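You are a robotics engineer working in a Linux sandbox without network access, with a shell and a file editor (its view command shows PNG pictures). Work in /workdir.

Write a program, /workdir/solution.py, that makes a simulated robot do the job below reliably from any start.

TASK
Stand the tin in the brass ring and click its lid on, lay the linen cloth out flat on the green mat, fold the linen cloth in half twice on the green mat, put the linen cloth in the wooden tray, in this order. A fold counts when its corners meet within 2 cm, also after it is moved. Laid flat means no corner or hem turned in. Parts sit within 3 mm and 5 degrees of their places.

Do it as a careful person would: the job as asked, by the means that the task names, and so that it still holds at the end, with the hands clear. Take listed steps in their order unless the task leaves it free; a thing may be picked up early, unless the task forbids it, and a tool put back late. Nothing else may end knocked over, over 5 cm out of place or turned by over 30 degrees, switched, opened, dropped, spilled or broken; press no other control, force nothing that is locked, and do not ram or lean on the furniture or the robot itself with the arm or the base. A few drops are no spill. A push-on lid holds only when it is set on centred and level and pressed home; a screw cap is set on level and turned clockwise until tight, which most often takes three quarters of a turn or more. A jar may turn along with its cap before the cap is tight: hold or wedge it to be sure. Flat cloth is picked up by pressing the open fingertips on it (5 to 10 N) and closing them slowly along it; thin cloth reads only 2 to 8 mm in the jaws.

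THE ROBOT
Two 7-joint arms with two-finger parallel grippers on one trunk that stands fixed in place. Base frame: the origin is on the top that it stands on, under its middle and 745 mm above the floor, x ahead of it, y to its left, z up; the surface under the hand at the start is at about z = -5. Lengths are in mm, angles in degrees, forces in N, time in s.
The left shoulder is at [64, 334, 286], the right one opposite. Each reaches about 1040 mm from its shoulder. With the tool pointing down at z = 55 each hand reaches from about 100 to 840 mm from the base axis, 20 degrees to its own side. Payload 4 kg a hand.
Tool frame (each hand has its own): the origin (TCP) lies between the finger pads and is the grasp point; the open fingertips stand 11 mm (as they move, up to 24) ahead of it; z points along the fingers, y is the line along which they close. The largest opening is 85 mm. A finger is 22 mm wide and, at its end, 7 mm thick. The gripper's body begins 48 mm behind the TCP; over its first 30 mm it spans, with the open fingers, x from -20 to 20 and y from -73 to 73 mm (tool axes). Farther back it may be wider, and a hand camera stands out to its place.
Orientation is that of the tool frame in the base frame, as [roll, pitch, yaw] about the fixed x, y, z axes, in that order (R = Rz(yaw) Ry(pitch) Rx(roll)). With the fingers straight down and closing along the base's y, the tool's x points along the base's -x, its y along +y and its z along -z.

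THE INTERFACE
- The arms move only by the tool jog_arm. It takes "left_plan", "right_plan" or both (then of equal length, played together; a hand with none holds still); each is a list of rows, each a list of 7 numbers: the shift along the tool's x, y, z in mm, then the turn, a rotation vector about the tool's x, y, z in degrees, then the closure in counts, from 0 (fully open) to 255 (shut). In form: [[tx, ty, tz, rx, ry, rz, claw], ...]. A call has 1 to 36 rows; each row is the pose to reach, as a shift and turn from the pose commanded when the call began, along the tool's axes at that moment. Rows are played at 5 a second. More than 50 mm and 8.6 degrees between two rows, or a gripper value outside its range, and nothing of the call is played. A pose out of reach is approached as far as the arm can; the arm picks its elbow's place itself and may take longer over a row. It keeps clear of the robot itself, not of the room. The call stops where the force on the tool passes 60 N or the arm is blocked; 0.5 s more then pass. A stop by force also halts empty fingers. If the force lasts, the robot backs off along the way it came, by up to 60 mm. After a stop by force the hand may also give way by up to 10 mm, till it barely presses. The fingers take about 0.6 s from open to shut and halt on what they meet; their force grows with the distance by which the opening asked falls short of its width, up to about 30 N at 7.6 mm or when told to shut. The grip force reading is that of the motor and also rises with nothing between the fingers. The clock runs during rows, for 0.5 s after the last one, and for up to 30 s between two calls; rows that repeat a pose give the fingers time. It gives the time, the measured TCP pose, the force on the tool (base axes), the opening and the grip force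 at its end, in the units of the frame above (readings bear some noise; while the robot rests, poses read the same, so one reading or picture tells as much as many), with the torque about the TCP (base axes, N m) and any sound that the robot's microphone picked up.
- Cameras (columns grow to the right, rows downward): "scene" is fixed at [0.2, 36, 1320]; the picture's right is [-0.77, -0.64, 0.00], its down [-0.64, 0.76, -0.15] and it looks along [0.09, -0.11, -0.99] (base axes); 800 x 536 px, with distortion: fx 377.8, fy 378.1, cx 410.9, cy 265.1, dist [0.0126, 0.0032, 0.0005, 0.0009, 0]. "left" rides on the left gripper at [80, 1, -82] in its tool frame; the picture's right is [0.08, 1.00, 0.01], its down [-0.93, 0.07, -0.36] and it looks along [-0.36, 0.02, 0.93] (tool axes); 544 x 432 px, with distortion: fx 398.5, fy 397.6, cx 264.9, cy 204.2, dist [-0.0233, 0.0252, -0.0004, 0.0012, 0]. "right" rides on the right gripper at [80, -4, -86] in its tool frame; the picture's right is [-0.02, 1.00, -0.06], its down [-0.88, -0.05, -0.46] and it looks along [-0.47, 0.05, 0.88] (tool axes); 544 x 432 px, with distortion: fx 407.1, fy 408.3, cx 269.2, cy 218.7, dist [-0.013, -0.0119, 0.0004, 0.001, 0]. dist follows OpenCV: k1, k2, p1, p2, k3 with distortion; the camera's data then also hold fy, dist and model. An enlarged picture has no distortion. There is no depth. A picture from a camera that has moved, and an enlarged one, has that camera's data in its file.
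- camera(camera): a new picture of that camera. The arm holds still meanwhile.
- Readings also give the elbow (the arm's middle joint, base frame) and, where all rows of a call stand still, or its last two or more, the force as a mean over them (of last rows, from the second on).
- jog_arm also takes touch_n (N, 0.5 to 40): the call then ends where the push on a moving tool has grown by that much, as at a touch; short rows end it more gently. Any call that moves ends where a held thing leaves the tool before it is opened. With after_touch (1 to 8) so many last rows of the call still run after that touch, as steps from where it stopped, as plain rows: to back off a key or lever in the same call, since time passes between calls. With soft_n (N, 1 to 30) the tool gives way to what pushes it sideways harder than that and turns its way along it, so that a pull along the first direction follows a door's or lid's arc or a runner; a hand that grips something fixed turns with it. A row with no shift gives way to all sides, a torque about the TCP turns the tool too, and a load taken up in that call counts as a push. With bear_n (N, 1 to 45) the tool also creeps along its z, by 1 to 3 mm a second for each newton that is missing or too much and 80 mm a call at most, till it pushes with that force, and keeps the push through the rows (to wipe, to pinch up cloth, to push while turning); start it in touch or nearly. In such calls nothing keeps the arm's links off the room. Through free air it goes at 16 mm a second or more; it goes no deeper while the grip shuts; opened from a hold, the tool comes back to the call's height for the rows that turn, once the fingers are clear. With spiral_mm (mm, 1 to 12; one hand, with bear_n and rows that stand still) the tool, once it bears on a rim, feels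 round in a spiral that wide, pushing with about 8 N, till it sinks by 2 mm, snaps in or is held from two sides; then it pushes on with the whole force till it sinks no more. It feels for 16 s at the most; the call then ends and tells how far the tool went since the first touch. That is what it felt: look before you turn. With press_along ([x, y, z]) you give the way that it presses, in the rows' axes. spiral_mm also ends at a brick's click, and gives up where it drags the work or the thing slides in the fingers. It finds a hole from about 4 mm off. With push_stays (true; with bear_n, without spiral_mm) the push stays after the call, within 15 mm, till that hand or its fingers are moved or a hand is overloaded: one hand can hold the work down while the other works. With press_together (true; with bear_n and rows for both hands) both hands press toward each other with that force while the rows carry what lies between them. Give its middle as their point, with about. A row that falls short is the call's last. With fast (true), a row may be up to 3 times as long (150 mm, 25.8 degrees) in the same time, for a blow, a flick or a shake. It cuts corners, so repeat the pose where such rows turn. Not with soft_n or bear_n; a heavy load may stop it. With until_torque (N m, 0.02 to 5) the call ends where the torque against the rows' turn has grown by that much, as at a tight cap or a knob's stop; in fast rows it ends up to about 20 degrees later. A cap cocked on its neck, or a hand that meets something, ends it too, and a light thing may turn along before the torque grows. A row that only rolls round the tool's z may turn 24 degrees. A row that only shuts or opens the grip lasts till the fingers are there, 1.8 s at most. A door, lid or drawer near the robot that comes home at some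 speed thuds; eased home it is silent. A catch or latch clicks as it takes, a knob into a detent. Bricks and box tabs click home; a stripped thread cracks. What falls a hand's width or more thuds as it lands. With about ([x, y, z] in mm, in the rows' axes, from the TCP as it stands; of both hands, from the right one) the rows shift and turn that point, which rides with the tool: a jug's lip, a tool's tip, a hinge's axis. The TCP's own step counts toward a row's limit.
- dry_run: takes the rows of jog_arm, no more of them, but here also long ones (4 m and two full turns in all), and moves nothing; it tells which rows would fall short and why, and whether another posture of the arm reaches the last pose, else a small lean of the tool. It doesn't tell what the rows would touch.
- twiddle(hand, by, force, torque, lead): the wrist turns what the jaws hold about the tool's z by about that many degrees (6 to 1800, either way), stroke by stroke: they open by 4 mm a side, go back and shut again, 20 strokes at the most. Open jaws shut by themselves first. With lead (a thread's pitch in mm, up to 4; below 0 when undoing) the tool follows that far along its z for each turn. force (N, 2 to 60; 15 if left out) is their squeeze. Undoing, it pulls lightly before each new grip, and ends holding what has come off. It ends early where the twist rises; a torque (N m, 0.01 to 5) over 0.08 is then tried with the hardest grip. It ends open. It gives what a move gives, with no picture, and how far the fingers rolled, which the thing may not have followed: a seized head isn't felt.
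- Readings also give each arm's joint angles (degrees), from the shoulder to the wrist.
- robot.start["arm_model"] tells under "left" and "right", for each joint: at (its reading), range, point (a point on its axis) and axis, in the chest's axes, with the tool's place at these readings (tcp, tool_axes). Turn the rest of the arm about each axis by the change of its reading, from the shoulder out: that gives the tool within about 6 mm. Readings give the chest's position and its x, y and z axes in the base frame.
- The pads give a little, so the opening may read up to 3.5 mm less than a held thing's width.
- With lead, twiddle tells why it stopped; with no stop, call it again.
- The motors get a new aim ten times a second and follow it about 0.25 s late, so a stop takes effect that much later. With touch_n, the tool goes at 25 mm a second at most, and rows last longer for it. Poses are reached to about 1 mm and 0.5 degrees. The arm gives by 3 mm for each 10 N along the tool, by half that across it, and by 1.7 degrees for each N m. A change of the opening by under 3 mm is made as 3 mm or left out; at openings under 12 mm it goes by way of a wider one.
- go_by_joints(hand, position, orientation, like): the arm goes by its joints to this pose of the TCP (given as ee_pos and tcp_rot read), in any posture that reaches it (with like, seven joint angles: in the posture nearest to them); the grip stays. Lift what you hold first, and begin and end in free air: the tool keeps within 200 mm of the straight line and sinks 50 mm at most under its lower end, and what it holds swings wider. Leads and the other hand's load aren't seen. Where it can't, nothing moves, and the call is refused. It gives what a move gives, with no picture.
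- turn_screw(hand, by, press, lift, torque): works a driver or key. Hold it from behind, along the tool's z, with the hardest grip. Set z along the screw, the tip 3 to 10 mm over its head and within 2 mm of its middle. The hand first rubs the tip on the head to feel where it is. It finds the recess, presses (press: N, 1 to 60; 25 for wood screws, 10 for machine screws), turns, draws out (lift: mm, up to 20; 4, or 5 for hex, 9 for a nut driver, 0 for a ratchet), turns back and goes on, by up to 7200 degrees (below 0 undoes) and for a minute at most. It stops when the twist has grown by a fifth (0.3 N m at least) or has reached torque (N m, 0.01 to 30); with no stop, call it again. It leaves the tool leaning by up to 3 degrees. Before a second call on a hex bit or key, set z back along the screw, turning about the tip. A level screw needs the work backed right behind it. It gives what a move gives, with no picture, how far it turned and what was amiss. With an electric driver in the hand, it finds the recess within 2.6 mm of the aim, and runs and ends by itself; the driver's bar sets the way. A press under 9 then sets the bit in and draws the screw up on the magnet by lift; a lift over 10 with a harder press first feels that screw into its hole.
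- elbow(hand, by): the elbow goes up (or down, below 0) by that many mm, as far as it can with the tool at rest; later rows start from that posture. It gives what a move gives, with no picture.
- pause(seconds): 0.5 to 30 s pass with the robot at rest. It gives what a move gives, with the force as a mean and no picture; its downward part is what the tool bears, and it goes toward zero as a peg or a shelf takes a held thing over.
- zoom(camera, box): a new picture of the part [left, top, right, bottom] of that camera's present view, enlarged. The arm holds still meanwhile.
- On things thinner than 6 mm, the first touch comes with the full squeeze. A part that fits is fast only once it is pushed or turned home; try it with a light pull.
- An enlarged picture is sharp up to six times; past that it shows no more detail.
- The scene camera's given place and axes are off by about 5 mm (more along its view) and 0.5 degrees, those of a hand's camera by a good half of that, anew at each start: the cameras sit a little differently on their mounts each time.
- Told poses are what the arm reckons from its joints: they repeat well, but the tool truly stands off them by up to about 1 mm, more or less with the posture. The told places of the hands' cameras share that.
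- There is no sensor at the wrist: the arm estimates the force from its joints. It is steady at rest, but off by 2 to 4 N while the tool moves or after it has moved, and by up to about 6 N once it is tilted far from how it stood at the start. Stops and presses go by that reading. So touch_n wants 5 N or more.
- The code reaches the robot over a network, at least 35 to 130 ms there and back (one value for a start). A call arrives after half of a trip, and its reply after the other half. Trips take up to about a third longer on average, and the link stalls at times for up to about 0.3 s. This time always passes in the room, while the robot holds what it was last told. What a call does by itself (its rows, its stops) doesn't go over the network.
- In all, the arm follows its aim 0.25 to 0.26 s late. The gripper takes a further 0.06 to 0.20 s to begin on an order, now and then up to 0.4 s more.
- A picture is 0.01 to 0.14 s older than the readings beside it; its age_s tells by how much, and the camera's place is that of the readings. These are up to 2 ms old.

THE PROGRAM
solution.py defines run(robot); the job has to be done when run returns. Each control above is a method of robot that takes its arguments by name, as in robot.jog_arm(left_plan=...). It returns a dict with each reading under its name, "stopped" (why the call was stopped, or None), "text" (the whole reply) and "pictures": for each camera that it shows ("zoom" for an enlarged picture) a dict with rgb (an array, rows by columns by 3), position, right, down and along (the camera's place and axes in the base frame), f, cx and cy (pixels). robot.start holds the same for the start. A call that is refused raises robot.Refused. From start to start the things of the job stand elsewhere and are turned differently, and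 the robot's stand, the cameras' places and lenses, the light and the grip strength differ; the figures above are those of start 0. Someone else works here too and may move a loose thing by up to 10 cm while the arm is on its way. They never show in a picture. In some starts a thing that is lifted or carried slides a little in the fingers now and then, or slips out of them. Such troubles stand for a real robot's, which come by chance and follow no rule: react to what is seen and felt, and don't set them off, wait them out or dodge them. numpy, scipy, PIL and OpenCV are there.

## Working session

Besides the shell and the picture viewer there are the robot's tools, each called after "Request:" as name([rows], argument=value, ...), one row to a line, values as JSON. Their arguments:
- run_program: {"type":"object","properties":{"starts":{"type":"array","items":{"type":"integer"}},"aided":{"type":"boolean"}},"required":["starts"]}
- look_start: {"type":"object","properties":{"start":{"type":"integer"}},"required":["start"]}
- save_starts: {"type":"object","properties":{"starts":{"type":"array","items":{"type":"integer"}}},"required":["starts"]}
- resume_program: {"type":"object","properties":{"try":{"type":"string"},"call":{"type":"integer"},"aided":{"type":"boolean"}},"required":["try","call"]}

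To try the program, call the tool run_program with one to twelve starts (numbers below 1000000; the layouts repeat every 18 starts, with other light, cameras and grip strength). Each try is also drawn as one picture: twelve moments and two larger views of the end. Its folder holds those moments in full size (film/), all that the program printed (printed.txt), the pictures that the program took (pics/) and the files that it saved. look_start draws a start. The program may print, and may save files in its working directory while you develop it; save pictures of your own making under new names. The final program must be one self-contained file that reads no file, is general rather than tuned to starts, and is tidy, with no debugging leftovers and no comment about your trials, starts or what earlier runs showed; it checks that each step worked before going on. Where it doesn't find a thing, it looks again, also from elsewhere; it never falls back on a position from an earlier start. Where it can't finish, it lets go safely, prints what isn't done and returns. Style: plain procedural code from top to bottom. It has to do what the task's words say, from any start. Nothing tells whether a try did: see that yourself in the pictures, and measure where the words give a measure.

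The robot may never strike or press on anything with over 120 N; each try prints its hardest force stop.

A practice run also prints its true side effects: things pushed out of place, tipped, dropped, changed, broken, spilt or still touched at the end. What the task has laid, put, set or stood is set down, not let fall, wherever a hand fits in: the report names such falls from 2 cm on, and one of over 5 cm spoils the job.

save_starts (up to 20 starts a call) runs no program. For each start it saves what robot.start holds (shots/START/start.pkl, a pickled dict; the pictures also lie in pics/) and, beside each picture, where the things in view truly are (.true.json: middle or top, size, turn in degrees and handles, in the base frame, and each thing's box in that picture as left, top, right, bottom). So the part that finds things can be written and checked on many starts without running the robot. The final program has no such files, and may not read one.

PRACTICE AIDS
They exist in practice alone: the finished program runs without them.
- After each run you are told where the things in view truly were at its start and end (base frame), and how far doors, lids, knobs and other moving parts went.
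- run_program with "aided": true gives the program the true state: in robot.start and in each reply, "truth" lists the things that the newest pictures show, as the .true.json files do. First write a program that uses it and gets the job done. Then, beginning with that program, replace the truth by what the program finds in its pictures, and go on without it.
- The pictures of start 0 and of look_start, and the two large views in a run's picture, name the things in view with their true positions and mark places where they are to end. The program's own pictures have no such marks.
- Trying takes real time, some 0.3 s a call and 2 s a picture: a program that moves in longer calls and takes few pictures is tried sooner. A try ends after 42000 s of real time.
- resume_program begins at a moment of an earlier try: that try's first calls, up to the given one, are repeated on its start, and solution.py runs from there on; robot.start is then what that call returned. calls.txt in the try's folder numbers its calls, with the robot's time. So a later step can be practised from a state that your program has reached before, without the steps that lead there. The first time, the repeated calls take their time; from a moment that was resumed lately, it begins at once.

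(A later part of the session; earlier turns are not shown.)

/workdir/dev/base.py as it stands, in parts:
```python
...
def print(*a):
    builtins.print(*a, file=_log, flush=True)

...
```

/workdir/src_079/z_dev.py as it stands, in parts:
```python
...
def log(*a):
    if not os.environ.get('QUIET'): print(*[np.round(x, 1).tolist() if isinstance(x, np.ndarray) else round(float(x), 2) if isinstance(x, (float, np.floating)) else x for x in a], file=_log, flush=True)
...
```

View /workdir/out/m1.png

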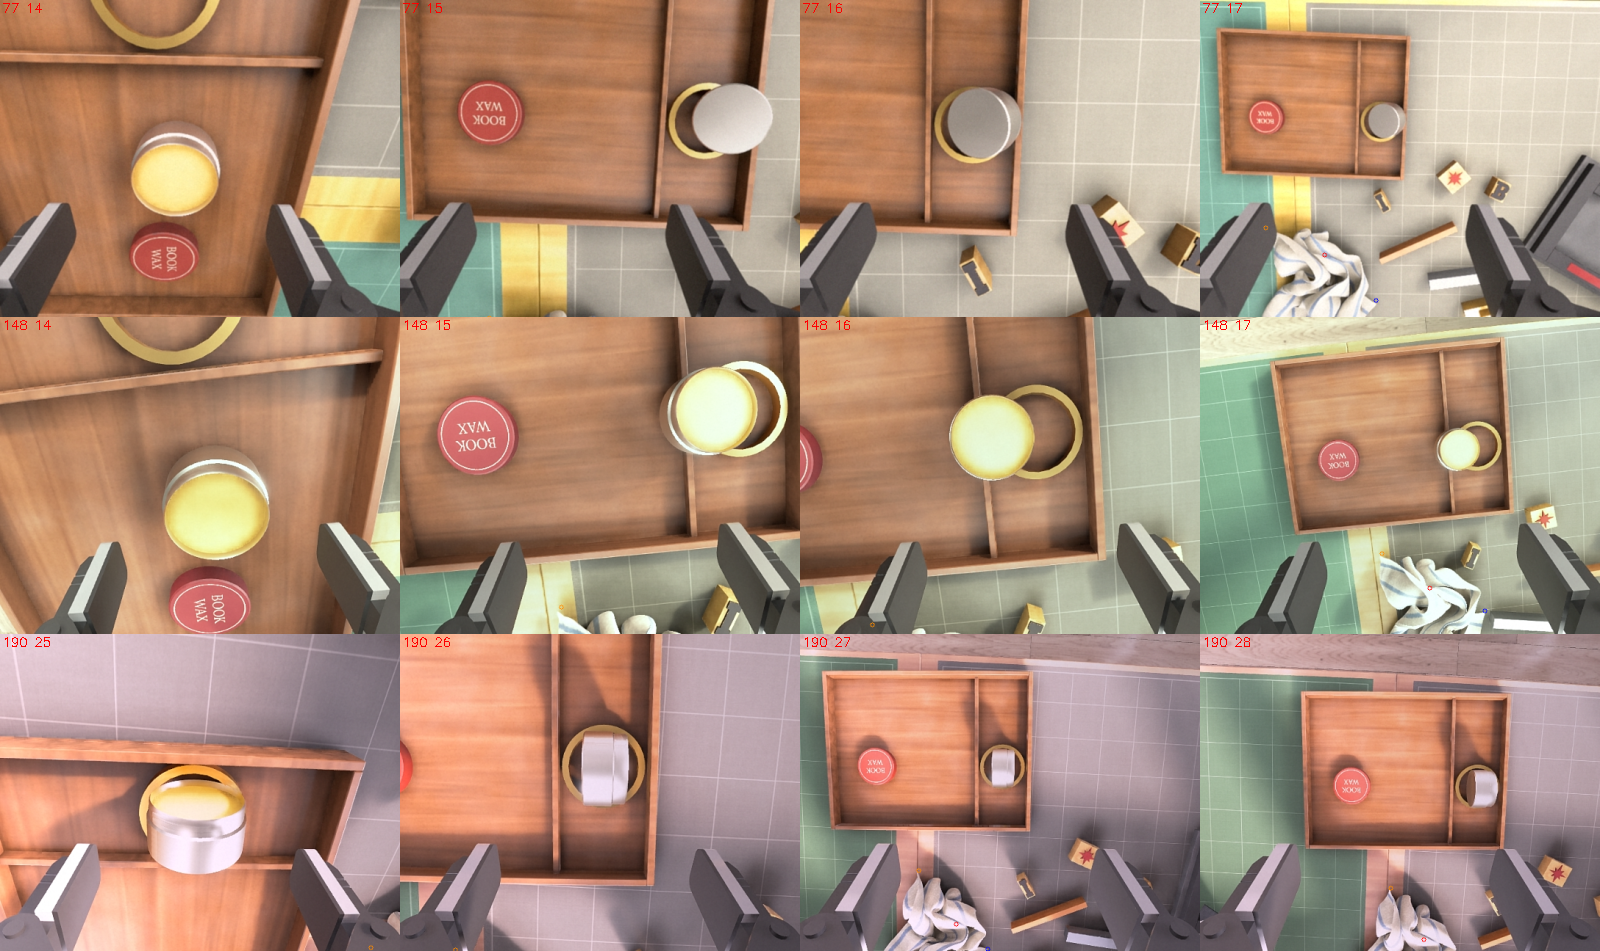

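```bash
cd /workdir/dev && cat t24.py t16.py; python3 t24.py 079; python3 t16.py 079
```

```text
import glob,re,sys
import numpy as np
rows=[]
for r in sum([sorted(glob.glob(f'/workdir/runs/{p}_*')) for p in sys.argv[1].split(',')],[]):
    L=open(r+'/log.txt').read().split('\n'); cur=None
    for i,l in enumerate(L):
        if l.startswith('FOLD1'): cur=dict(r=r[-12:].replace('_start','/'),notes=[],w=[],top=[]); rows.append(cur)
        if cur is None: continue
        if l.startswith('NOTE excess'):
            m=re.match(r'NOTE excess (\[.*\]) wavy (\S+) blunt (\S+) gap (\S+)',l)
            top=[x for x in L[:i] if x.startswith('CLOTH')][-1].split()[3]
            cur['notes'].append((eval(m[1]),int(m[2]),int(m[3]),m[4],top))
        if l.startswith('tilts') and 'tilts' not in cur: cur['tilts']=re.findall(r"': (\d+)",l)[:2]
        if l.startswith('overhangs') and 'oh' not in cur:
            cur['oh']=re.findall(r"\(([\d.]+)\)",l); c=eval([x for x in L[:i] if x.startswith('CLOTH')][-1].split(' ',4)[4]); c=sorted(c,key=lambda p:p[1])[2:]; cur['droop']=[p[2] for p in c]
        if l.startswith('taken'): cur['w'].append(re.search(r' w (\S+)',l)[1])
        if l.startswith('NOTE shift'): cur['shift']=l[11:]
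        if l.startswith('MISHAP'): cur['m']=l[7:30]; cur=None
for c in rows:
    n=c['notes']; f=lambda x:'%3d..%2d w%-2d b%-2d t%-2s G%-3s'%(min(x[0]),max(x[0]),x[1],x[2],x[4],x[3])
    sq=[x for x in n if len(x[0])==4]
    print(c['r'][-7:],'%-6s'%','.join(c.get('tilts',[])),'%-10s'%','.join(c.get('oh',[])),'%-10s'%c.get('droop',''),'%-16s'%' '.join(c['w']),f(n[0]) if n else '','| %-15s'%c.get('shift',''),' | '.join(map(f,sq)),c.get('m',''))
import os; os.environ['QUIET']='1'
from lib import *
for r in sum([sorted(glob.glob(f'/workdir/runs/{p}_*')) for p in sys.argv[1].split(',')],[]):
    sn=sorted(glob.glob(r+'/snap*.pkl'),key=lambda f:int(f.split('snap')[1][:-4])); load(sn[-1])
    on=False; s=''; f=lambda d:'%3d,%3d'%(round(d[0]),round(d[1])); tag=None
    for l in open(r+'/log.txt'):
        if l.startswith('FOLD1'):
            order=[np.argmax(P[:,:2]@d) for d in ([-1,1],[-1,-1],[1,-1],[1,1])]; tag='f1'; s=r.split('start')[1].rjust(4)
        elif l.startswith(('under l','taken l','over l')) and s:
            q=np.array(eval(l[l.index('['):l.index(']')+1])); tip=np.array(uv(tip_place(q))); tag=l.split()[0]
        elif l.startswith('NOTE shift') and s: tag='look'; s+=' sh%5.1f'%float(l.split()[2])
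        elif l.startswith('FOLD2'): tag='end'
        elif l.startswith('CLOTH'):
            P=np.array(eval(l[l.index('[['):]),float)
            if tag and s:
                Q=P[order]; low,top=Q[:2,:2].mean(0),Q[2:,:2].mean(0)
                if tag=='f1': low0,top0=low,top
                elif tag=='under': s+=' | under top %s'%f(top-top0)
                elif tag=='taken': s+=' | taken low %s top-tip %s'%(f(low-low0),f(top-tip))
                elif tag=='look': s+=(' | look low %s'%f(low-low0) if '| look' not in s else '')
                elif tag=='over': s+=' | down low %s top-tip %s z %2d'%(f(low-low0),f(top-tip),Q[2:,2].mean())
                elif tag=='end': print(s+' | end low %s top-tip %s top-low %s'%(f(low-low0),f(top-tip),f(top-low))); s=''
            tag=None
079/180 60,23  24.8,18.4  [-12, -5]  2.0 2.0 3.6 2.9   -4..-3 w2  b3  t12 G36  |                  -3.. 4 w2  b3  t24 G42  |   0..13 w18 b13 t28 G249 the folded cloth's corn
079/180 60,24  21.1,16.2  [-7, -8]   2.0 10.8 3.2 4.0  -3.. 0 w4  b3  t19 G4   |                  -6.. 6 w4  b5  t19 G8   |  -5.. 4 w6  b7  t26 G9   
079/182 60,26  20.9,17.4  [-8, -2]   2.0 2.0 4.3 4.3   -1.. 1 w3  b4  t12 G8   |                  -2.. 3 w3  b3  t24 G24  |  -2.. 0 w2  b2  t28 G22  
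079/183 60,13  22.9,14.3  [5, -5]    2.0 2.0 3.5 2.9   -2..-2 w2  b3  t12 G11  |                  -6.. 2 w5  b5  t17 G17  | -11.. 1 w7  b7  t45 G53  
079/185 60,37  20.2,16.8  [3, 1]     1.9 2.3           -7.. 3 w4  b3  t18 G18  |                  -5.. 9 w7  b6  t27 G23  the folded cloth's corn
079/185 60,36  17.6,20.9  [-2, 1]    1.9 2.7           -3..-2 w4  b6  t18 G18  |                   0.. 7 w12 b12 t23 G17  the folded cloth's corn
079/185 60,37  24.5,16.3  [6, 7]     1.9 6.1           -4.. 1 w4  b3  t15 G13  |                  -5..12 w4  b5  t19 G22  the folded cloth's corn
079/186 60,19  18.2,13.9  [-5, -4]   1.9 4.1 2.7 4.9   -1.. 1 w4  b4  t17 G13  |                   0.. 5 w3  b6  t21 G24  |  -5.. 0 w3  b3  t27 G20  
079/187 60,33  21.1,18.0  [6, 12]    2.0 2.4           -1.. 0 w2  b3  t16 G9   |                  -2.. 9 w3  b5  t24 G14  the folded cloth's corn
079/187 60,32  21.7,21.2  [18, 2]    2.0 2.0            0.. 1 w5  b3  t19 G27  |                  -3..10 w3  b7  t24 G28  the folded cloth's corn
079/188 60,37  23.4,22.0  [-12, -1]  2.4 1.9 4.0 4.0   -2.. 2 w3  b4  t15 G14  |                  -1.. 3 w2  b4  t24 G18  |  -6..-3 w6  b4  t27 G16  
079/192 60,37  19.7,23.7  [0, 1]     2.4 2.1 3.6 6.3   -9..-2 w4  b5  t25 G10  |                  -2.. 7 w3  b5  t27 G16  |  -4.. 7 w8  b5  t33 G10  the folded cloth's corn
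079/193                                                -8.. 2 w7  b7  t19 G8   |                  the folded cloth's corn
079/193 60,37  28.2,18.1  [-2, -11]  2.0 2.9            0.. 1 w3  b5  t16 G15  |                  -3.. 5 w7  b7  t18 G13  the folded cloth's corn
079/193 60,37  25.8,18.2  [-9, -11]  2.0 2.4           -2.. 3 w2  b3  t15 G14  |                  -4.. 3 w6  b6  t19 G24  the folded cloth's corn
079/193                                                 0.. 1 w4  b7  t14 G7   |                  the folded cloth's corn
079/195 60,21  19.1,15.9  [-10, -14] 2.1 2.1 2.7 3.6    0.. 4 w4  b3  t12 G6   |                  -3.. 4 w2  b4  t13 G12  |  -4.. 0 w3  b3  t23 G10  
079/197 45,16  21.2,14.6  [-11, -6]  2.0 2.0           -2.. 2 w2  b3  t12 G8   |                   1.. 5 w7  b9  t17 G14  the folded cloth's corn
079/197 45,16  22.7,15.2  [-7, 2]    2.0 2.0 3.2 3.6   -1.. 1 w3  b3  t15 G13  |                   0.. 5 w1  b5  t21 G15  |  -6.. 3 w3  b3  t27 G13  
 180 | under top  -1,  2 | taken low   1,  2 top-tip  -2, 15 | down low   1,  2 top-tip  -2,  0 z 28 | end low   2,  2 top-tip   4,-24 top-low   0,  4
 180 | under top   0,  0 | taken low  -3,  7 top-tip  10, 14 | down low  -2,  8 top-tip  10,  0 z 28 | end low  -2,  8 top-tip  14,-24 top-low   1, -4
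 182 | under top   0, -2 | taken low   1,  2 top-tip  16, 14 | down low   0, -2 top-tip  18,  1 z 32 | end low   0, -7 top-tip  16,-31 top-low   0,  2
 183 | under top  -1, -2 | taken low   0,  0 top-tip  18, 14 | down low   0,  0 top-tip  16,  2 z 27 | end low   2, -2 top-tip  18,-22 top-low   3, 12
 185 | under top  -3, -1 | taken low  -6,  8 top-tip   2, 17 | down low  -4,  6 top-tip   2,  0 z 32 | end low  -4,  6 top-tip   5,-30 top-low  -4,-12
 185 | under top   0,  0 | taken low  -6,  7 top-tip  15,  8 | down low -18, -4 top-tip  14,  1 z 20 | end low -12, -4 top-tip   8,-26 top-low   8, -2
 185 | under top   0, -2 | taken low   2,  6 top-tip  16, 16 | down low  -1,  6 top-tip  16,  0 z 32 | end low   1,  2 top-tip  20,-44 top-low   7,-15
 186 | under top   0,  0 | taken low   0,  0 top-tip  17, 12 | down low  -2, -5 top-tip  17,  0 z 27 | end low  -2, -6 top-tip  16,-22 top-low   2, 10
 187 | under top   0, -4 | taken low   1,  4 top-tip  14, 13 | down low   0,  0 top-tip  15,  0 z 29 | end low   0,  0 top-tip  14,-26 top-low  -2,  1
 187 | under top   0, -4 | taken low   0,  0 top-tip  14, 14 | down low   5,-12 top-tip  14,  0 z 32 | end low   8,-14 top-tip  18,-28 top-low   4,  3
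 188 | under top   0,  0 | taken low   1,  4 top-tip  14, 15 | down low   0,  2 top-tip  16,  0 z 30 | end low   2,  2 top-tip  20,-24 top-low  -1,  6
 192 | under top   0, -1 | taken low   2,  4 top-tip  18, 14 | down low   0, -4 top-tip  18,  0 z 30 | end low   0, -4 top-tip  20,-26 top-low   5,  4
 193 | under top  -1,  0 | taken low  -2,  4 top-tip   6, 15 | down low   1,  4 top-tip   6,  0 z 30 | end low   0,  4 top-tip  12,-30 top-low  -2, -1
 193 | under top   0,  0 | taken low   0,  6 top-tip   4, 18 | down low   1,  9 top-tip   4,  0 z 34 | end low   4,  8 top-tip   9,-36 top-low  -9,-15
 195 | under top   2,  3 | taken low   0,  0 top-tip  10, 15 | down low   0, -1 top-tip  11,  0 z 30 | end low   1, -1 top-tip  14,-28 top-low  -6,  2
 197 | under top  -2,  0 | taken low  -7, 11 top-tip  13, 10 | down low  -9,  8 top-tip  14,  4 z 31 | end low  -9,  7 top-tip  16,-32 top-low   5, -6
 197 | under top  -2, -4 | taken low  -2,  8 top-tip  11, 12 | down low  -3,  5 top-tip  10,  2 z 32 | end low  -4,  4 top-tip  11,-34 top-low   0, -6
```

```bash
cd /workdir/dev && cat t35.py && python3 t35.py '079*180#2 079*182 079*183 079*186 079*188' 390 one,two,slid,tray 4
```

```text
# t35.py runs : per attempt a row of plan views: flat, fold1, fold2, slid, tray (with true corners)
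import os; os.environ['QUIET']='1'
from lib import *
ims=[]; W=int(sys.argv[2]); stages=sys.argv[3].split(',')
def pv(r,n,R,lab):
    d=load(f'{r}/snap{n:02d}.pkl'); T=truth('linen cloth'); c=np.array(T['centre'][:2]); t=np.linspace(-R,R,W)
    col,_=sample(d['pic'],c+t[None,:,None]*-S['u']+t[:,None,None]*-S['v'],S['z0']+6); im=np.exp(col)-8
    im=np.uint8(np.clip((np.maximum(im,0)/np.percentile(im,97,axis=(0,1)))**2*250,0,255))[...,::-1].copy()
    for p in T['own_corners']: cv2.circle(im,(int((R-(p[:2]-c)@S['u'])*W/2/R),int((R-(p[:2]-c)@S['v'])*W/2/R)),2,(0,0,255),1)
    cv2.putText(im,d['label']+' '+lab+' G%s z %s'%(log_gap(R<150),[round(p[2]-S['z0']) for p in T['own_corners']]),(2,12),0,.42,(0,0,255),1); return im
for part in sys.argv[1].split():
  pat,_,which=part.partition('#')
  for r in sorted(glob.glob(f'/workdir/runs/{pat}')):
    L=open(r+'/log.txt').read().split('\n'); k=0
    for i,l in enumerate(L):
        nx=lambda:int([x for x in L[i:] if x.startswith('  snap')][0].split()[1])
        k+=l.startswith('FOLD1')
        if which and str(k) not in which: continue
        if l.startswith('FOLD1') and 'flat' in stages: ims.append(pv(r,nx()-1,200,'flat'))
        for s,key,R in (('one','FOLD1',200),('two','FOLD2',110),('slid','pushed',110),('tray','TRAY',110)):
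            if l.startswith(key) and s in stages: ims.append(pv(r,nx(),R,s))
montage(ims,int(sys.argv[4]),'/workdir/out/m1.png')
```

View /workdir/out/m1.png

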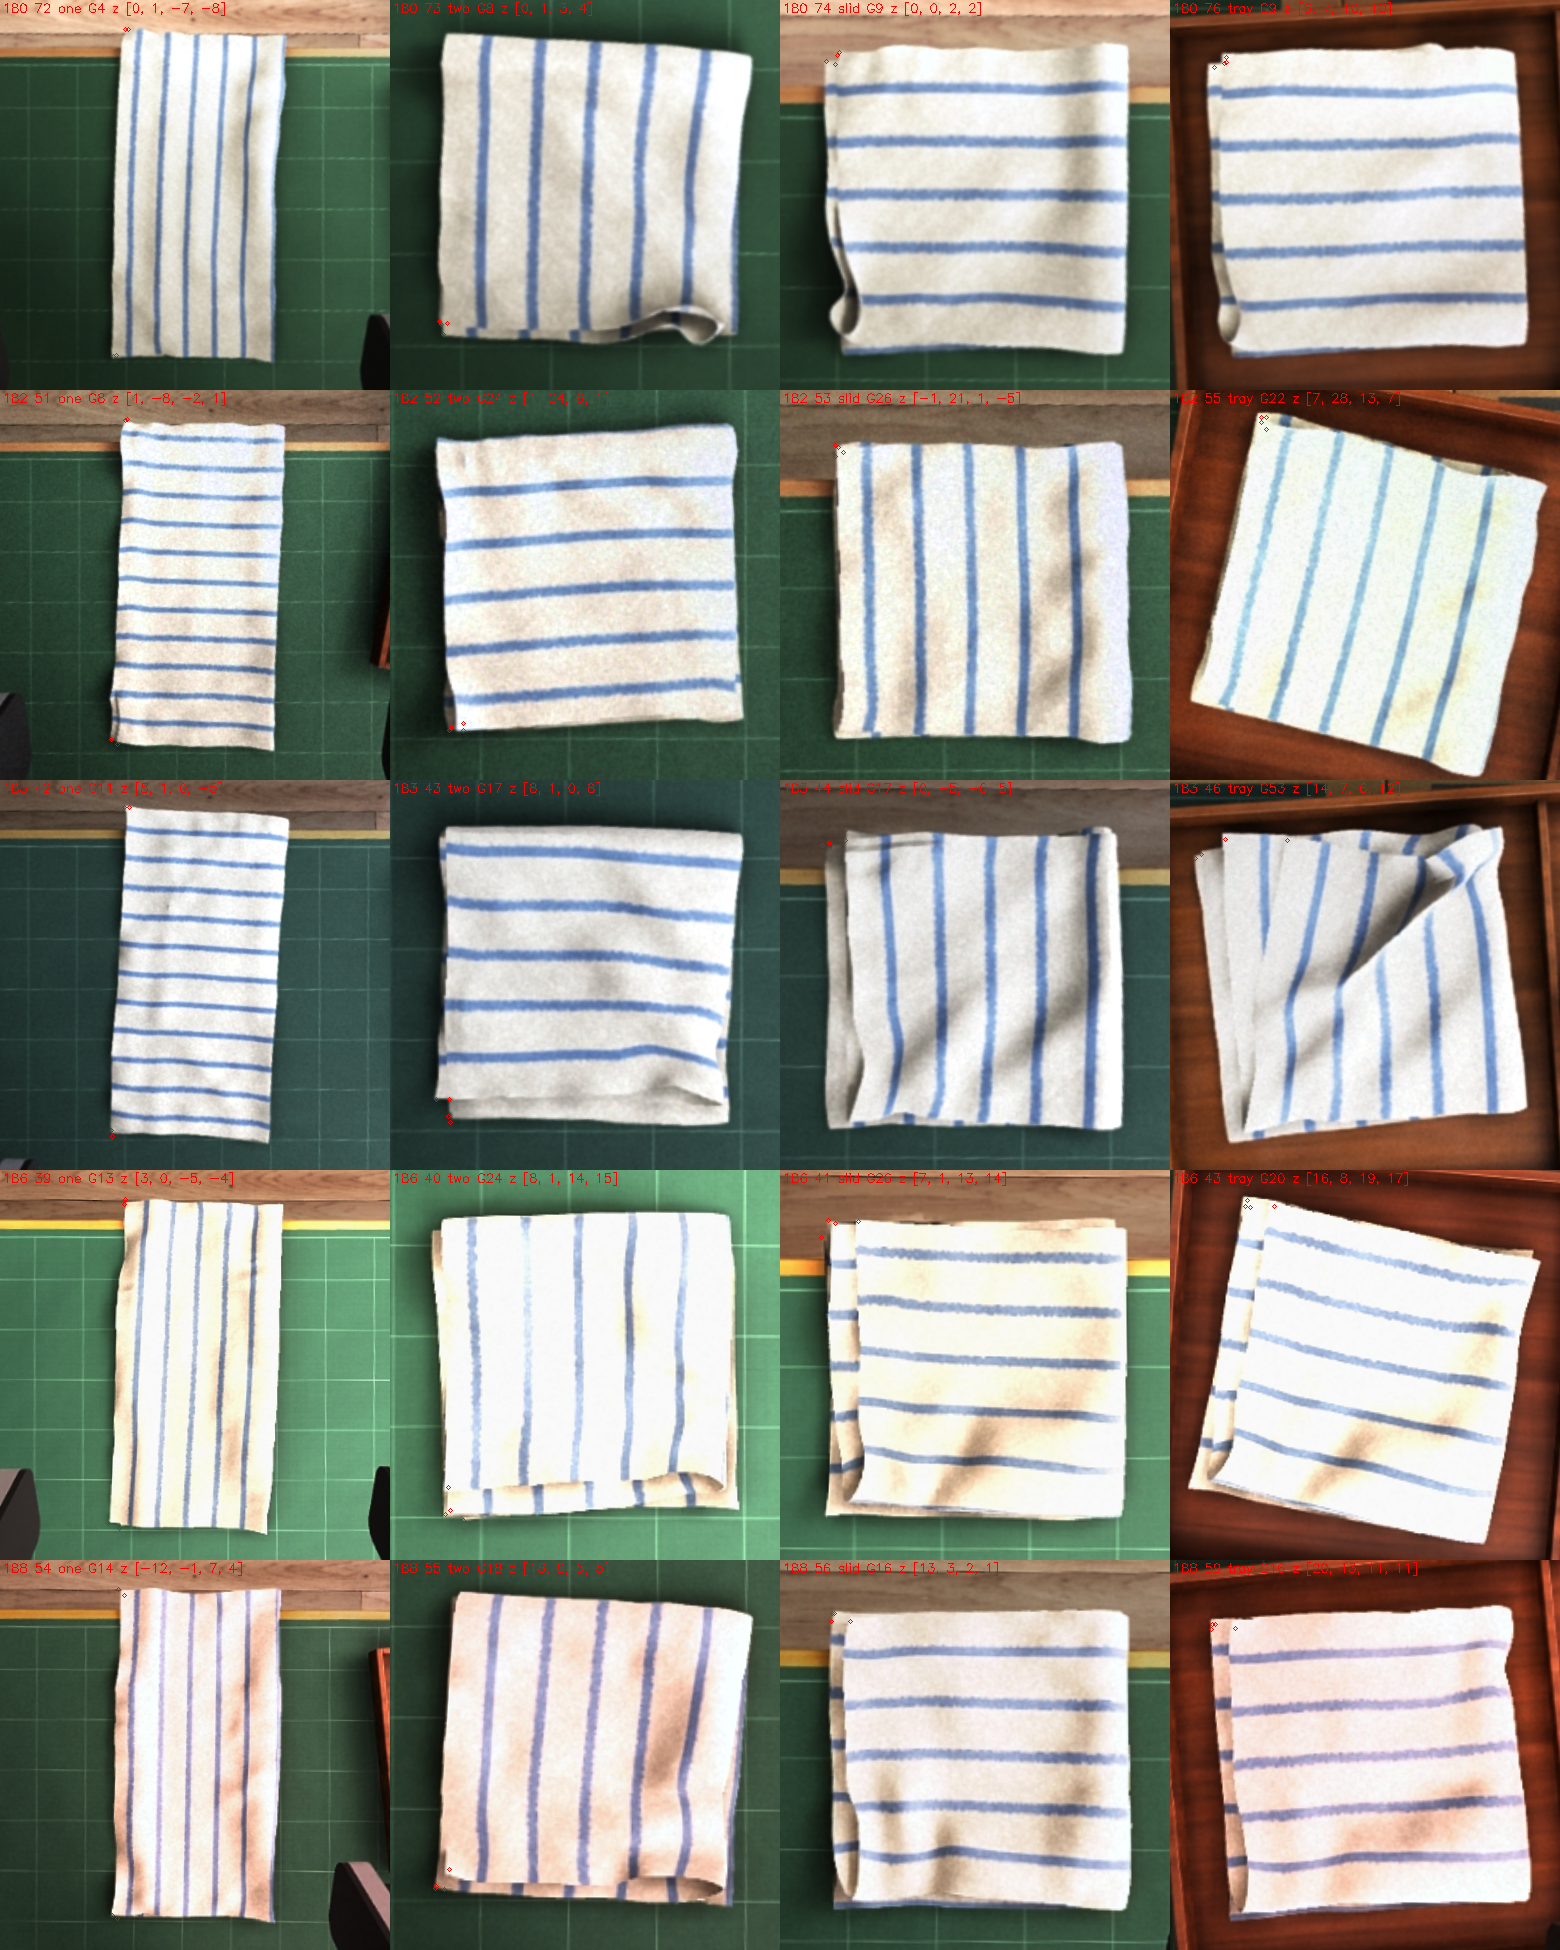

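```bash
cd /workdir/dev && grep -l "NOTE shift" ../runs/*/log.txt | cut -d/ -f3 | cut -c1-3 | uniq -c; python3 t16.py 055,063,078 | cut -c1-230; grep -n "shift" ../src_063/f_fold.py ../src_055/f_fold.py 2>/dev/null| head -20; ls -d ../src_*
```

```text
      6 053
      6 055
     10 063
      1 068
      1 069
 132 | under top   1, -1 | taken low   0,  0 top-tip  18, 12 sh -2.5 | look low   0,  0 sh  5.5 sh-17.5 | down low  -2,-16 top-tip  18,  0 z 27 | end low   0,-15 top-tip  10,-44 top-low  -8,  8
 132 | under top   0, -2 | taken low   0,  1 top-tip  13, 10 sh -5.0 | look low   0,  0 sh -4.0 sh -3.5 | down low   2,  6 top-tip  14,  0 z 25 | end low   1,  4 top-tip  12,-23 top-low -10,-14
 133 | under top   0, -2 | taken low   1,  1 top-tip  20, 14 sh  4.5 | look low   0,  0 sh  5.0 sh  5.5 | down low   3, -2 top-tip  20,  0 z 28 | end low   2,-13 top-tip  16,-30 top-low   4,  9
 136 | under top  -1,  0 | taken low  -2,  4 top-tip  17, 16 sh -2.5 | look low  -2,  4 sh -3.0 sh -2.5 | down low  -4,  2 top-tip  17,  0 z 33 | end low  -4,  1 top-tip   8,-55 top-low  -8,-22
 138 | under top   0, -9 | taken low -16, 13 top-tip  13, 10 sh-14.5 | look low -16, 12 sh-13.5 sh-12.5 | down low -18, 10 top-tip  12,  4 z 23 | end low -16, 10 top-tip   8,-22 top-low -15, 12
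 140 | under top  -2, -1 | taken low  -2,  6 top-tip   9, 12 sh -7.0 | look low  -2,  6 sh -7.5 sh -7.5 | down low  -5, 10 top-tip   9,  0 z 27 | end low  -2, 10 top-tip   7,-20 top-low  -7, -1
 142 | under top  -2,  0 | taken low   0,  2 top-tip  16, 20 sh -1.0 | look low   0,  5 sh -1.0 sh -1.5 | down low   1, -2 top-tip  16,  0 z 33 | end low   2, -2 top-tip  12,-52 top-low -12,-14
 142 | under top  -1, -3 | taken low   0,  0 top-tip  20, 14 sh  3.0 | look low   0,  1 sh  2.5 sh  2.5 | down low  -3,  2 top-tip  20,  0 z 28 | end low  -2,-11 top-tip  14,-40 top-low   0,  0
 144 | under top   0,  0 | taken low -11, 12 top-tip   6, 22 sh-10.0 | look low -10, 12 | down low -12, 11 top-tip   6,  0 z 38 | end low -10,  8 top-tip  12,-34 top-low   4,  6
 144 | under top   0,  0 | taken low  -2,  4 top-tip  16, 14 sh -0.5 | look low  -2,  4 | down low  -5,-14 top-tip  16,  0 z 29 | end low  -4,-14 top-tip  14,-24 top-low  12, 14
 146 | under top  -2, -6 | taken low   0,  0 top-tip  18, 14 sh  1.0 | look low   0,  1 | down low  -7, -4 top-tip  18,  0 z 30 | end low  -5, -6 top-tip  16,-25 top-low   3,  4
 147 | under top  -1, -2 | taken low -16, 11 top-tip  18, 22 sh-10.0 | look low -16, 10 | down low -25,  4 top-tip  19,  0 z 38 | end low -20,  4 top-tip  18,-50 top-low  13,-12
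 150 | under top   0, -4 | taken low   0,  0 top-tip  22, 14 sh  0.5 | look low   1,  0 | down low   0, -4 top-tip  22,  0 z 31 | end low   2, -2 top-tip  22,-30 top-low   6,  6
 151 | under top  -2,  0 | taken low   0,  2 top-tip  14, 19 sh -0.5 | look low   0,  2 | down low   0,  1 top-tip  14,  0 z 33 | end low   0,  0 top-tip  14,-32 top-low   1,  3
 153 | under top   0,  0 | taken low  -2,  4 top-tip  18, 16 sh -4.0 | look low  -1,  4 | down low  -2,  0 top-tip  18,  0 z 32 | end low  -2,  0 top-tip  16,-30 top-low   6,  2
 155 | under top   0,  0 | taken low  -2,  3 top-tip  10, 18 sh -2.0 | look low  -3,  4 | down low  -3,  0 top-tip  10,  0 z 32 | end low  -3,  0 top-tip  12,-30 top-low   0,  1
 158 | under top  -1,  2 | taken low  -1,  1 top-tip  14, 16 sh -3.0 | look low   0,  2 | down low  -2,  0 top-tip  14,  1 z 31 | end low  -2,  0 top-tip  14,-30 top-low   4, -4
 160 | under top  -2, -5 | taken low   0,  0 top-tip  16, 14 sh  3.0 | look low   0,  0 | down low   3,  0 top-tip  16,  0 z 28 | end low   2, -2 top-tip  16,-23 top-low   0,  4
 161 | under top   0, -8 | taken low   0,  3 top-tip  12,  7 sh -0.5 | look low   0,  4 | down low   0,  3 top-tip -54, 63 z  6 | end low   0,  4 top-tip -54, 47 top-low -63, 78
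 145 | under top  -1, -2 | taken low  -2,  4 top-tip   9, 14 | down low  -4,  4 top-tip  10,  0 z 29 | end low  -4,  4 top-tip  10,-28 top-low   8,-16
 145 | under top   0, -2 | taken low  -2,  6 top-tip   6, 16 | down low  -2,  6 top-tip   8,  0 z 32 | end low  -2,  0 top-tip   4,-36 top-low -10,-10
 148 | under top  -2, -4 | taken low   2,  2 top-tip  10, 16 | down low   1,  0 top-tip  11,  0 z 28 | end low   2, -2 top-tip  14,-24 top-low  -2, -2
 162 | under top  -1, -1 | taken low   0,  2 top-tip  13, 18 | down low   0,  0 top-tip  14,  0 z 31 | end low  -1,  0 top-tip  12,-35 top-low  -4, -6
 167 | under top  -1, -1 | taken low  -2,  8 top-tip  18, 18 | down low   0,  8 top-tip  17,  0 z 32 | end low   1,  9 top-tip  22,-30 top-low   6,-13
 167 | under top   0, -2 | taken low  -2,  4 top-tip  21, 12 | down low  -4,  4 top-tip  21,  0 z 28 | end low  -4,  5 top-tip  24,-26 top-low  10, -8
 167 | under top   0, -1 | taken low  -2,  6 top-tip  16, 17 | down low   0,  9 top-tip  16,  0 z 31 | end low   0,  8 top-tip  20,-30 top-low   0,-12
 168 | under top  -1, -2 | taken low   0,  0 top-tip   8, 14 | down low  -2, -2 top-tip   9,  0 z 29 | end low  -2, -3 top-tip   2,-28 top-low  -8,-12
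 170 | under top   0,  0 | taken low   0, 10 top-tip  16, 18 | down low   0, 13 top-tip  15,  0 z 33 | end low   3, 15 top-tip  20,-34 top-low   8,-24
 170 | under top   0, -1 | taken low   0,  6 top-tip  20, 16 | down low   0,  6 top-tip  19,  0 z 31 | end low  -4,  6 top-tip  17,-28 top-low  10, -6
 170 | under top   1, -2 | taken low  -4,  8 top-tip  10, 18 | down low  -4,  8 top-tip  10,  0 z 33 | end low  -4,  6 top-tip  12,-32 top-low   4, -9
 172 | under top   0, -2 | taken low   0,  4 top-tip  18, 16 | down low   3, 16 top-tip  17,  0 z 31 | end low   2, 16 top-tip  23,-25 top-low   4,-16
 172 | under top   0, -2 | taken low  -1,  6 top-tip  16, 13 | down low  -1,  3 top-tip  16,  0 z 28 | end low   2,  5 top-tip  19,-30 top-low   4,-14
 174 | under top  -2, -2 | taken low   2,  4 top-tip  14, 18 | down low   1,  4 top-tip  13,  0 z 35 | end low   2,  2 top-tip  18,-36 top-low  -1,-14
 175 | under top  -1,  0 | taken low  -6,  9 top-tip  12, 19 | down low -10, 10 top-tip  12,  0 z 35 | end low -10, 10 top-tip  12,-36 top-low   4,-24
 177 | under top   0,  0 | taken low   0,  2 top-tip  18, 15 | down low   0, -3 top-tip  20,  0 z 30 | end low  -2,-30 top-tip  16,-50 top-low   1, -4
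 179 | under top  -4, -1 | taken low   4,  6 top-tip  10, 13 | down low   4,  3 top-tip  10,  2 z 34 | end low   6,  3 top-tip   8,-34 top-low  -8,-13
 179 | under top  -8,-12 | taken low   0,  0 top-tip   8, 12 | down low   0, -2 top-tip   8,  2 z 32 | end low   0, -2 top-tip   7,-32 top-low  -4, -3
../src_063/f_fold.py:178:    shifts = {hand: hem_beyond(shots[hand], hems[hand], -forward, 24) for hand in HANDS}
../src_063/f_fold.py:179:    aside = hem_beyond(shots['right'], rear[1] + forward * (20 - shifts['right']), -leftward, 20)
../src_063/f_fold.py:180:    for hand, shift in shifts.items():  # what the other end has come forward by was drawn into the jaws, and so counts twice
../src_063/f_fold.py:181:        goal[hand] = goal[hand] - leftward * aside - forward * (shift + min(shift + 4, 0))
../src_063/f_fold.py:182:    log('NOTE shift', *shifts.values(), aside); log_cloth(None)
../src_055/f_fold.py:179:        shifts = {hand: hem_beyond(shots[hand], hems[hand], -forward, 24) for hand in HANDS}
../src_055/f_fold.py:180:        aside = hem_beyond(shots['right'], rear[1] + forward * (20 - shifts['right']), -leftward, 20)
../src_055/f_fold.py:183:                flaps[hand] += max(-4 - shifts[hand], 0)
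../src_055/f_fold.py:184:            goal[hand] = hems[hand] - leftward * (aside + 1) + forward * (flaps[hand] + 13 - shifts[hand])
../src_055/f_fold.py:185:        log('NOTE shift', *shifts.values(), aside); log_cloth(None)
../src_026
../src_045
../src_048
../src_052
../src_053
../src_055
../src_058
../src_063
../src_078
../src_079
```

```bash
cd /workdir/dev && cat > t37.py <<'E'
# layer corner offsets (L1 bottom .. L4 top) per stage
import glob,sys,re,numpy as np
np.set_printoptions(linewidth=200,suppress=True)
R={'one':[],'two':[],'slid':[],'tray':[]}
for r in sum([sorted(glob.glob(f'/workdir/runs/{p}_*')) for p in sys.argv[1].split(',')],[]):
    tag=None; order=None
    for l in open(r+'/log.txt'):
        if l.startswith('FOLD1'): order=[np.argmax(P[:,:2]@d) for d in ([-1,1],[-1,-1],[1,-1],[1,1])]; tag='one'
        elif l.startswith('FOLD2'): tag='two'
        elif l.startswith('pushed'): tag='slid'
        elif l.startswith('TRAY'): tag='tray'
        elif l.startswith('CLOTH'):
            P=np.array(eval(l[l.index('[['):]),float)
            if tag and order:
                Q=P[order].copy()
                if tag in('slid','tray'): Q[:,:2]=np.stack([Q[:,1],-Q[:,0]],-1)
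                G=np.linalg.norm(Q[:,None]-Q,axis=-1).max(); G2=np.linalg.norm(Q[:,None,:2]-Q[:,:2],axis=-1).max()
                row=np.r_[Q[0]-Q[1],Q[3]-Q[2],(Q[2]+Q[3]-Q[0]-Q[1])/2,G,G2]; R[tag].append(row)
                if tag in sys.argv[2]: print(r[-12:],tag.ljust(4),'L1-L2 %3d %3d %3d | L4-L3 %3d %3d %3d | top-low %3d %3d %3d | G %d %d'%tuple(row))
            tag=None
for k,v in R.items():
    v=np.array(v); m=np.median(v,0); print(k,len(v),'median',m.round(1),'\n     mad',(1.48*np.median(abs(v-m),0)).round(1))
E
python3 t37.py 078,079 two,tray
```

```text
078_start145 two  L1-L2 -23  13   0 | L4-L3 -11  13   4 | top-low   8 -16   2 | G 38 38
078_start145 two  L1-L2   0  -3  -1 | L4-L3  -9   5   1 | top-low  -9 -10   3 | G 16 16
078_start145 tray L1-L2  -1  -2  -2 | L4-L3  -5   9   1 | top-low  -5  -7   2 | G 13 13
078_start148 two  L1-L2  -9  -3   0 | L4-L3   4  10   2 | top-low  -1  -1   2 | G 11 11
078_start148 tray L1-L2  -7  -2  -1 | L4-L3   0   8   1 | top-low  -4  -3   2 | G 11 11
078_start162 two  L1-L2  -4   1  -2 | L4-L3  -5  -2   1 | top-low  -3  -6   1 | G 10 10
078_start162 tray L1-L2  -2   1  -2 | L4-L3  -8  -1   1 | top-low  -5  -4   2 | G 10 10
078_start167 two  L1-L2 -12  -7  -1 | L4-L3  -3   7   4 | top-low   6 -13   5 | G 20 20
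078_start167 two  L1-L2   2  -4  -2 | L4-L3   1   9   2 | top-low  10  -8   3 | G 18 18
078_start167 two  L1-L2  -5  -7  -2 | L4-L3   1   7   7 | top-low   0 -12   6 | G 19 19
078_start167 tray L1-L2  -2  -5  -2 | L4-L3   2   7   7 | top-low  -2 -12   5 | G 18 18
078_start168 two  L1-L2  -7   6  -2 | L4-L3 -13   1   2 | top-low  -8 -11   0 | G 19 19
078_start168 tray L1-L2  -8   3  -1 | L4-L3 -11   1   2 | top-low  -1  -9   0 | G 13 13
078_start170 two  L1-L2 -12 -10  -5 | L4-L3  -9   0   2 | top-low   7 -24   4 | G 29 29
078_start170 two  L1-L2  -5  -4  -7 | L4-L3  -8  -3   1 | top-low   9  -5  11 | G 21 16
078_start170 two  L1-L2 -11  -7  -1 | L4-L3  -7   5   2 | top-low   4  -9  17 | G 22 15
078_start172 two  L1-L2  -6 -10   0 | L4-L3   0   4  14 | top-low   4 -16  10 | G 25 23
078_start172 two  L1-L2  -7  -8   1 | L4-L3  -4   9   6 | top-low   4 -14   0 | G 23 23
078_start172 tray L1-L2  -5  -2  -1 | L4-L3  -1   9   3 | top-low   1 -17   2 | G 23 23
078_start174 two  L1-L2  -5   4  -6 | L4-L3  -5  -1   1 | top-low  -1 -13   3 | G 17 16
078_start174 tray L1-L2  -2   4  -6 | L4-L3  -4   2   2 | top-low  -2 -13   4 | G 17 16
078_start175 two  L1-L2   1  -1  -2 | L4-L3 -19  -1   2 | top-low   4 -24   0 | G 27 27
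078_start177 two  L1-L2  -8   5  -9 | L4-L3  -2  10   1 | top-low   1  -4   6 | G 16 13
078_start177 tray L1-L2  -5   3  -8 | L4-L3  -5  10   4 | top-low  -2  -3   6 | G 13 11
078_start179 two  L1-L2  -3   6  -4 | L4-L3  -7   2   4 | top-low  -8 -13   4 | G 19 18
078_start179 tray L1-L2  -6   5  -5 | L4-L3  -7   4   3 | top-low  -2 -11   4 | G 17 16
078_start179 two  L1-L2  -1   5   0 | L4-L3  -8  -1   1 | top-low  -4  -3   1 | G 10 10
078_start179 tray L1-L2  -2   5  -1 | L4-L3  -8   2   1 | top-low  -3  -2   2 | G 8 8
079_start180 two  L1-L2 -38   0  -5 | L4-L3 -33  11  13 | top-low   0   3  15 | G 41 38
079_start180 tray L1-L2 -180 172   7 | L4-L3 -28   8  16 | top-low  70 -85   5 | G 249 248
079_start180 two  L1-L2  -5  -1  -1 | L4-L3   1   5   1 | top-low   1  -4   3 | G 7 7
079_start180 tray L1-L2   0  -1  -1 | L4-L3   6   7   0 | top-low   0  -3   3 | G 9 9
079_start182 two  L1-L2  -6  -1   0 | L4-L3  -7   4  18 | top-low   0   1  14 | G 23 8
079_start182 tray L1-L2  -3  -2   0 | L4-L3  -7   3  15 | top-low  -2   0  13 | G 22 7
079_start183 two  L1-L2  -1  -3  -1 | L4-L3  -7   0   0 | top-low   3  11   7 | G 16 14
079_start183 tray L1-L2  -2  -3  -1 | L4-L3  -1  35  -2 | top-low   8  32   6 | G 52 51
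079_start185 two  L1-L2  -9  -2   0 | L4-L3 -18   3   6 | top-low  -4 -12   3 | G 22 21
079_start185 two  L1-L2   0   3  -1 | L4-L3 -15   7   5 | top-low   7  -2   7 | G 17 16
079_start185 two  L1-L2  -4  -4 -11 | L4-L3   0   6   3 | top-low   7 -15   2 | G 21 20
079_start186 two  L1-L2 -10  -4  -7 | L4-L3   1  13  -1 | top-low   2  10  10 | G 24 20
079_start186 tray L1-L2  -4  -2  -8 | L4-L3   0  14   2 | top-low  -2   9   6 | G 20 17
079_start187 two  L1-L2  -4   1  -1 | L4-L3  -5  11   6 | top-low  -2   1   2 | G 13 12
079_start187 two  L1-L2 -19  20   0 | L4-L3 -11  -2   8 | top-low   4   3   5 | G 27 27
079_start188 two  L1-L2  -4  -2   0 | L4-L3  -8  11  10 | top-low  -1   5   8 | G 17 13
079_start188 tray L1-L2  -3  -2   0 | L4-L3  -3  13   7 | top-low   0   6   5 | G 16 14
079_start192 two  L1-L2 -11  -3   0 | L4-L3  -5  10  -1 | top-low   5   4   8 | G 15 13
079_start192 tray L1-L2  -6  -3  -4 | L4-L3  -4  10   1 | top-low   0   3   2 | G 11 10
079_start193 two  L1-L2  -1  -1  -2 | L4-L3 -10  -3   3 | top-low  -2  -1   8 | G 13 10
079_start193 two  L1-L2  -6   3  -6 | L4-L3 -14  -1   2 | top-low  -9 -15   5 | G 23 23
079_start195 two  L1-L2   1   2  -2 | L4-L3  -2   1   0 | top-low  -5   1   9 | G 12 7
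079_start195 tray L1-L2   0   1  -1 | L4-L3   2   8  -2 | top-low  -3   4   6 | G 10 9
079_start197 two  L1-L2   0   0  -1 | L4-L3 -10   3   0 | top-low   5  -6   4 | G 13 12
079_start197 two  L1-L2 -11  -5   1 | L4-L3 -10   8   7 | top-low   0  -5   4 | G 14 13
079_start197 tray L1-L2  -7  -2  -1 | L4-L3 -10  10   1 | top-low  -1  -5   4 | G 14 14
one 45 median [ -6.   -1.   -2.   -5.   -2.   -5.   -3.  330.5  -7.5 335.2 335.2] 
     mad [5.9 4.4 3.  4.4 4.4 4.4 8.1 3.7 5.2 2.8 3. ]
two 35 median [-5.  -1.  -1.  -7.   5.   2.   1.  -6.5  4.5 19.3 16.6] 
     mad [5.9 4.4 1.5 5.9 7.4 3.  5.2 9.6 3.7 6.6 6. ]
slid 19 median [-6.  -1.  -1.  -4.   8.   4.   1.  -3.   7.  17.3 13.6] 
     mad [ 3.   4.4  3.   4.4  5.9  5.9  2.2 10.4  3.7  4.9  6.2]
tray 19 median [-3.  -2.  -1.  -4.   8.   2.  -2.  -3.5  4.  14.2 13.6] 
     mad [ 3.   1.5  1.5  5.9  3.   1.5  1.5 10.4  2.2  4.8  4.3]
```

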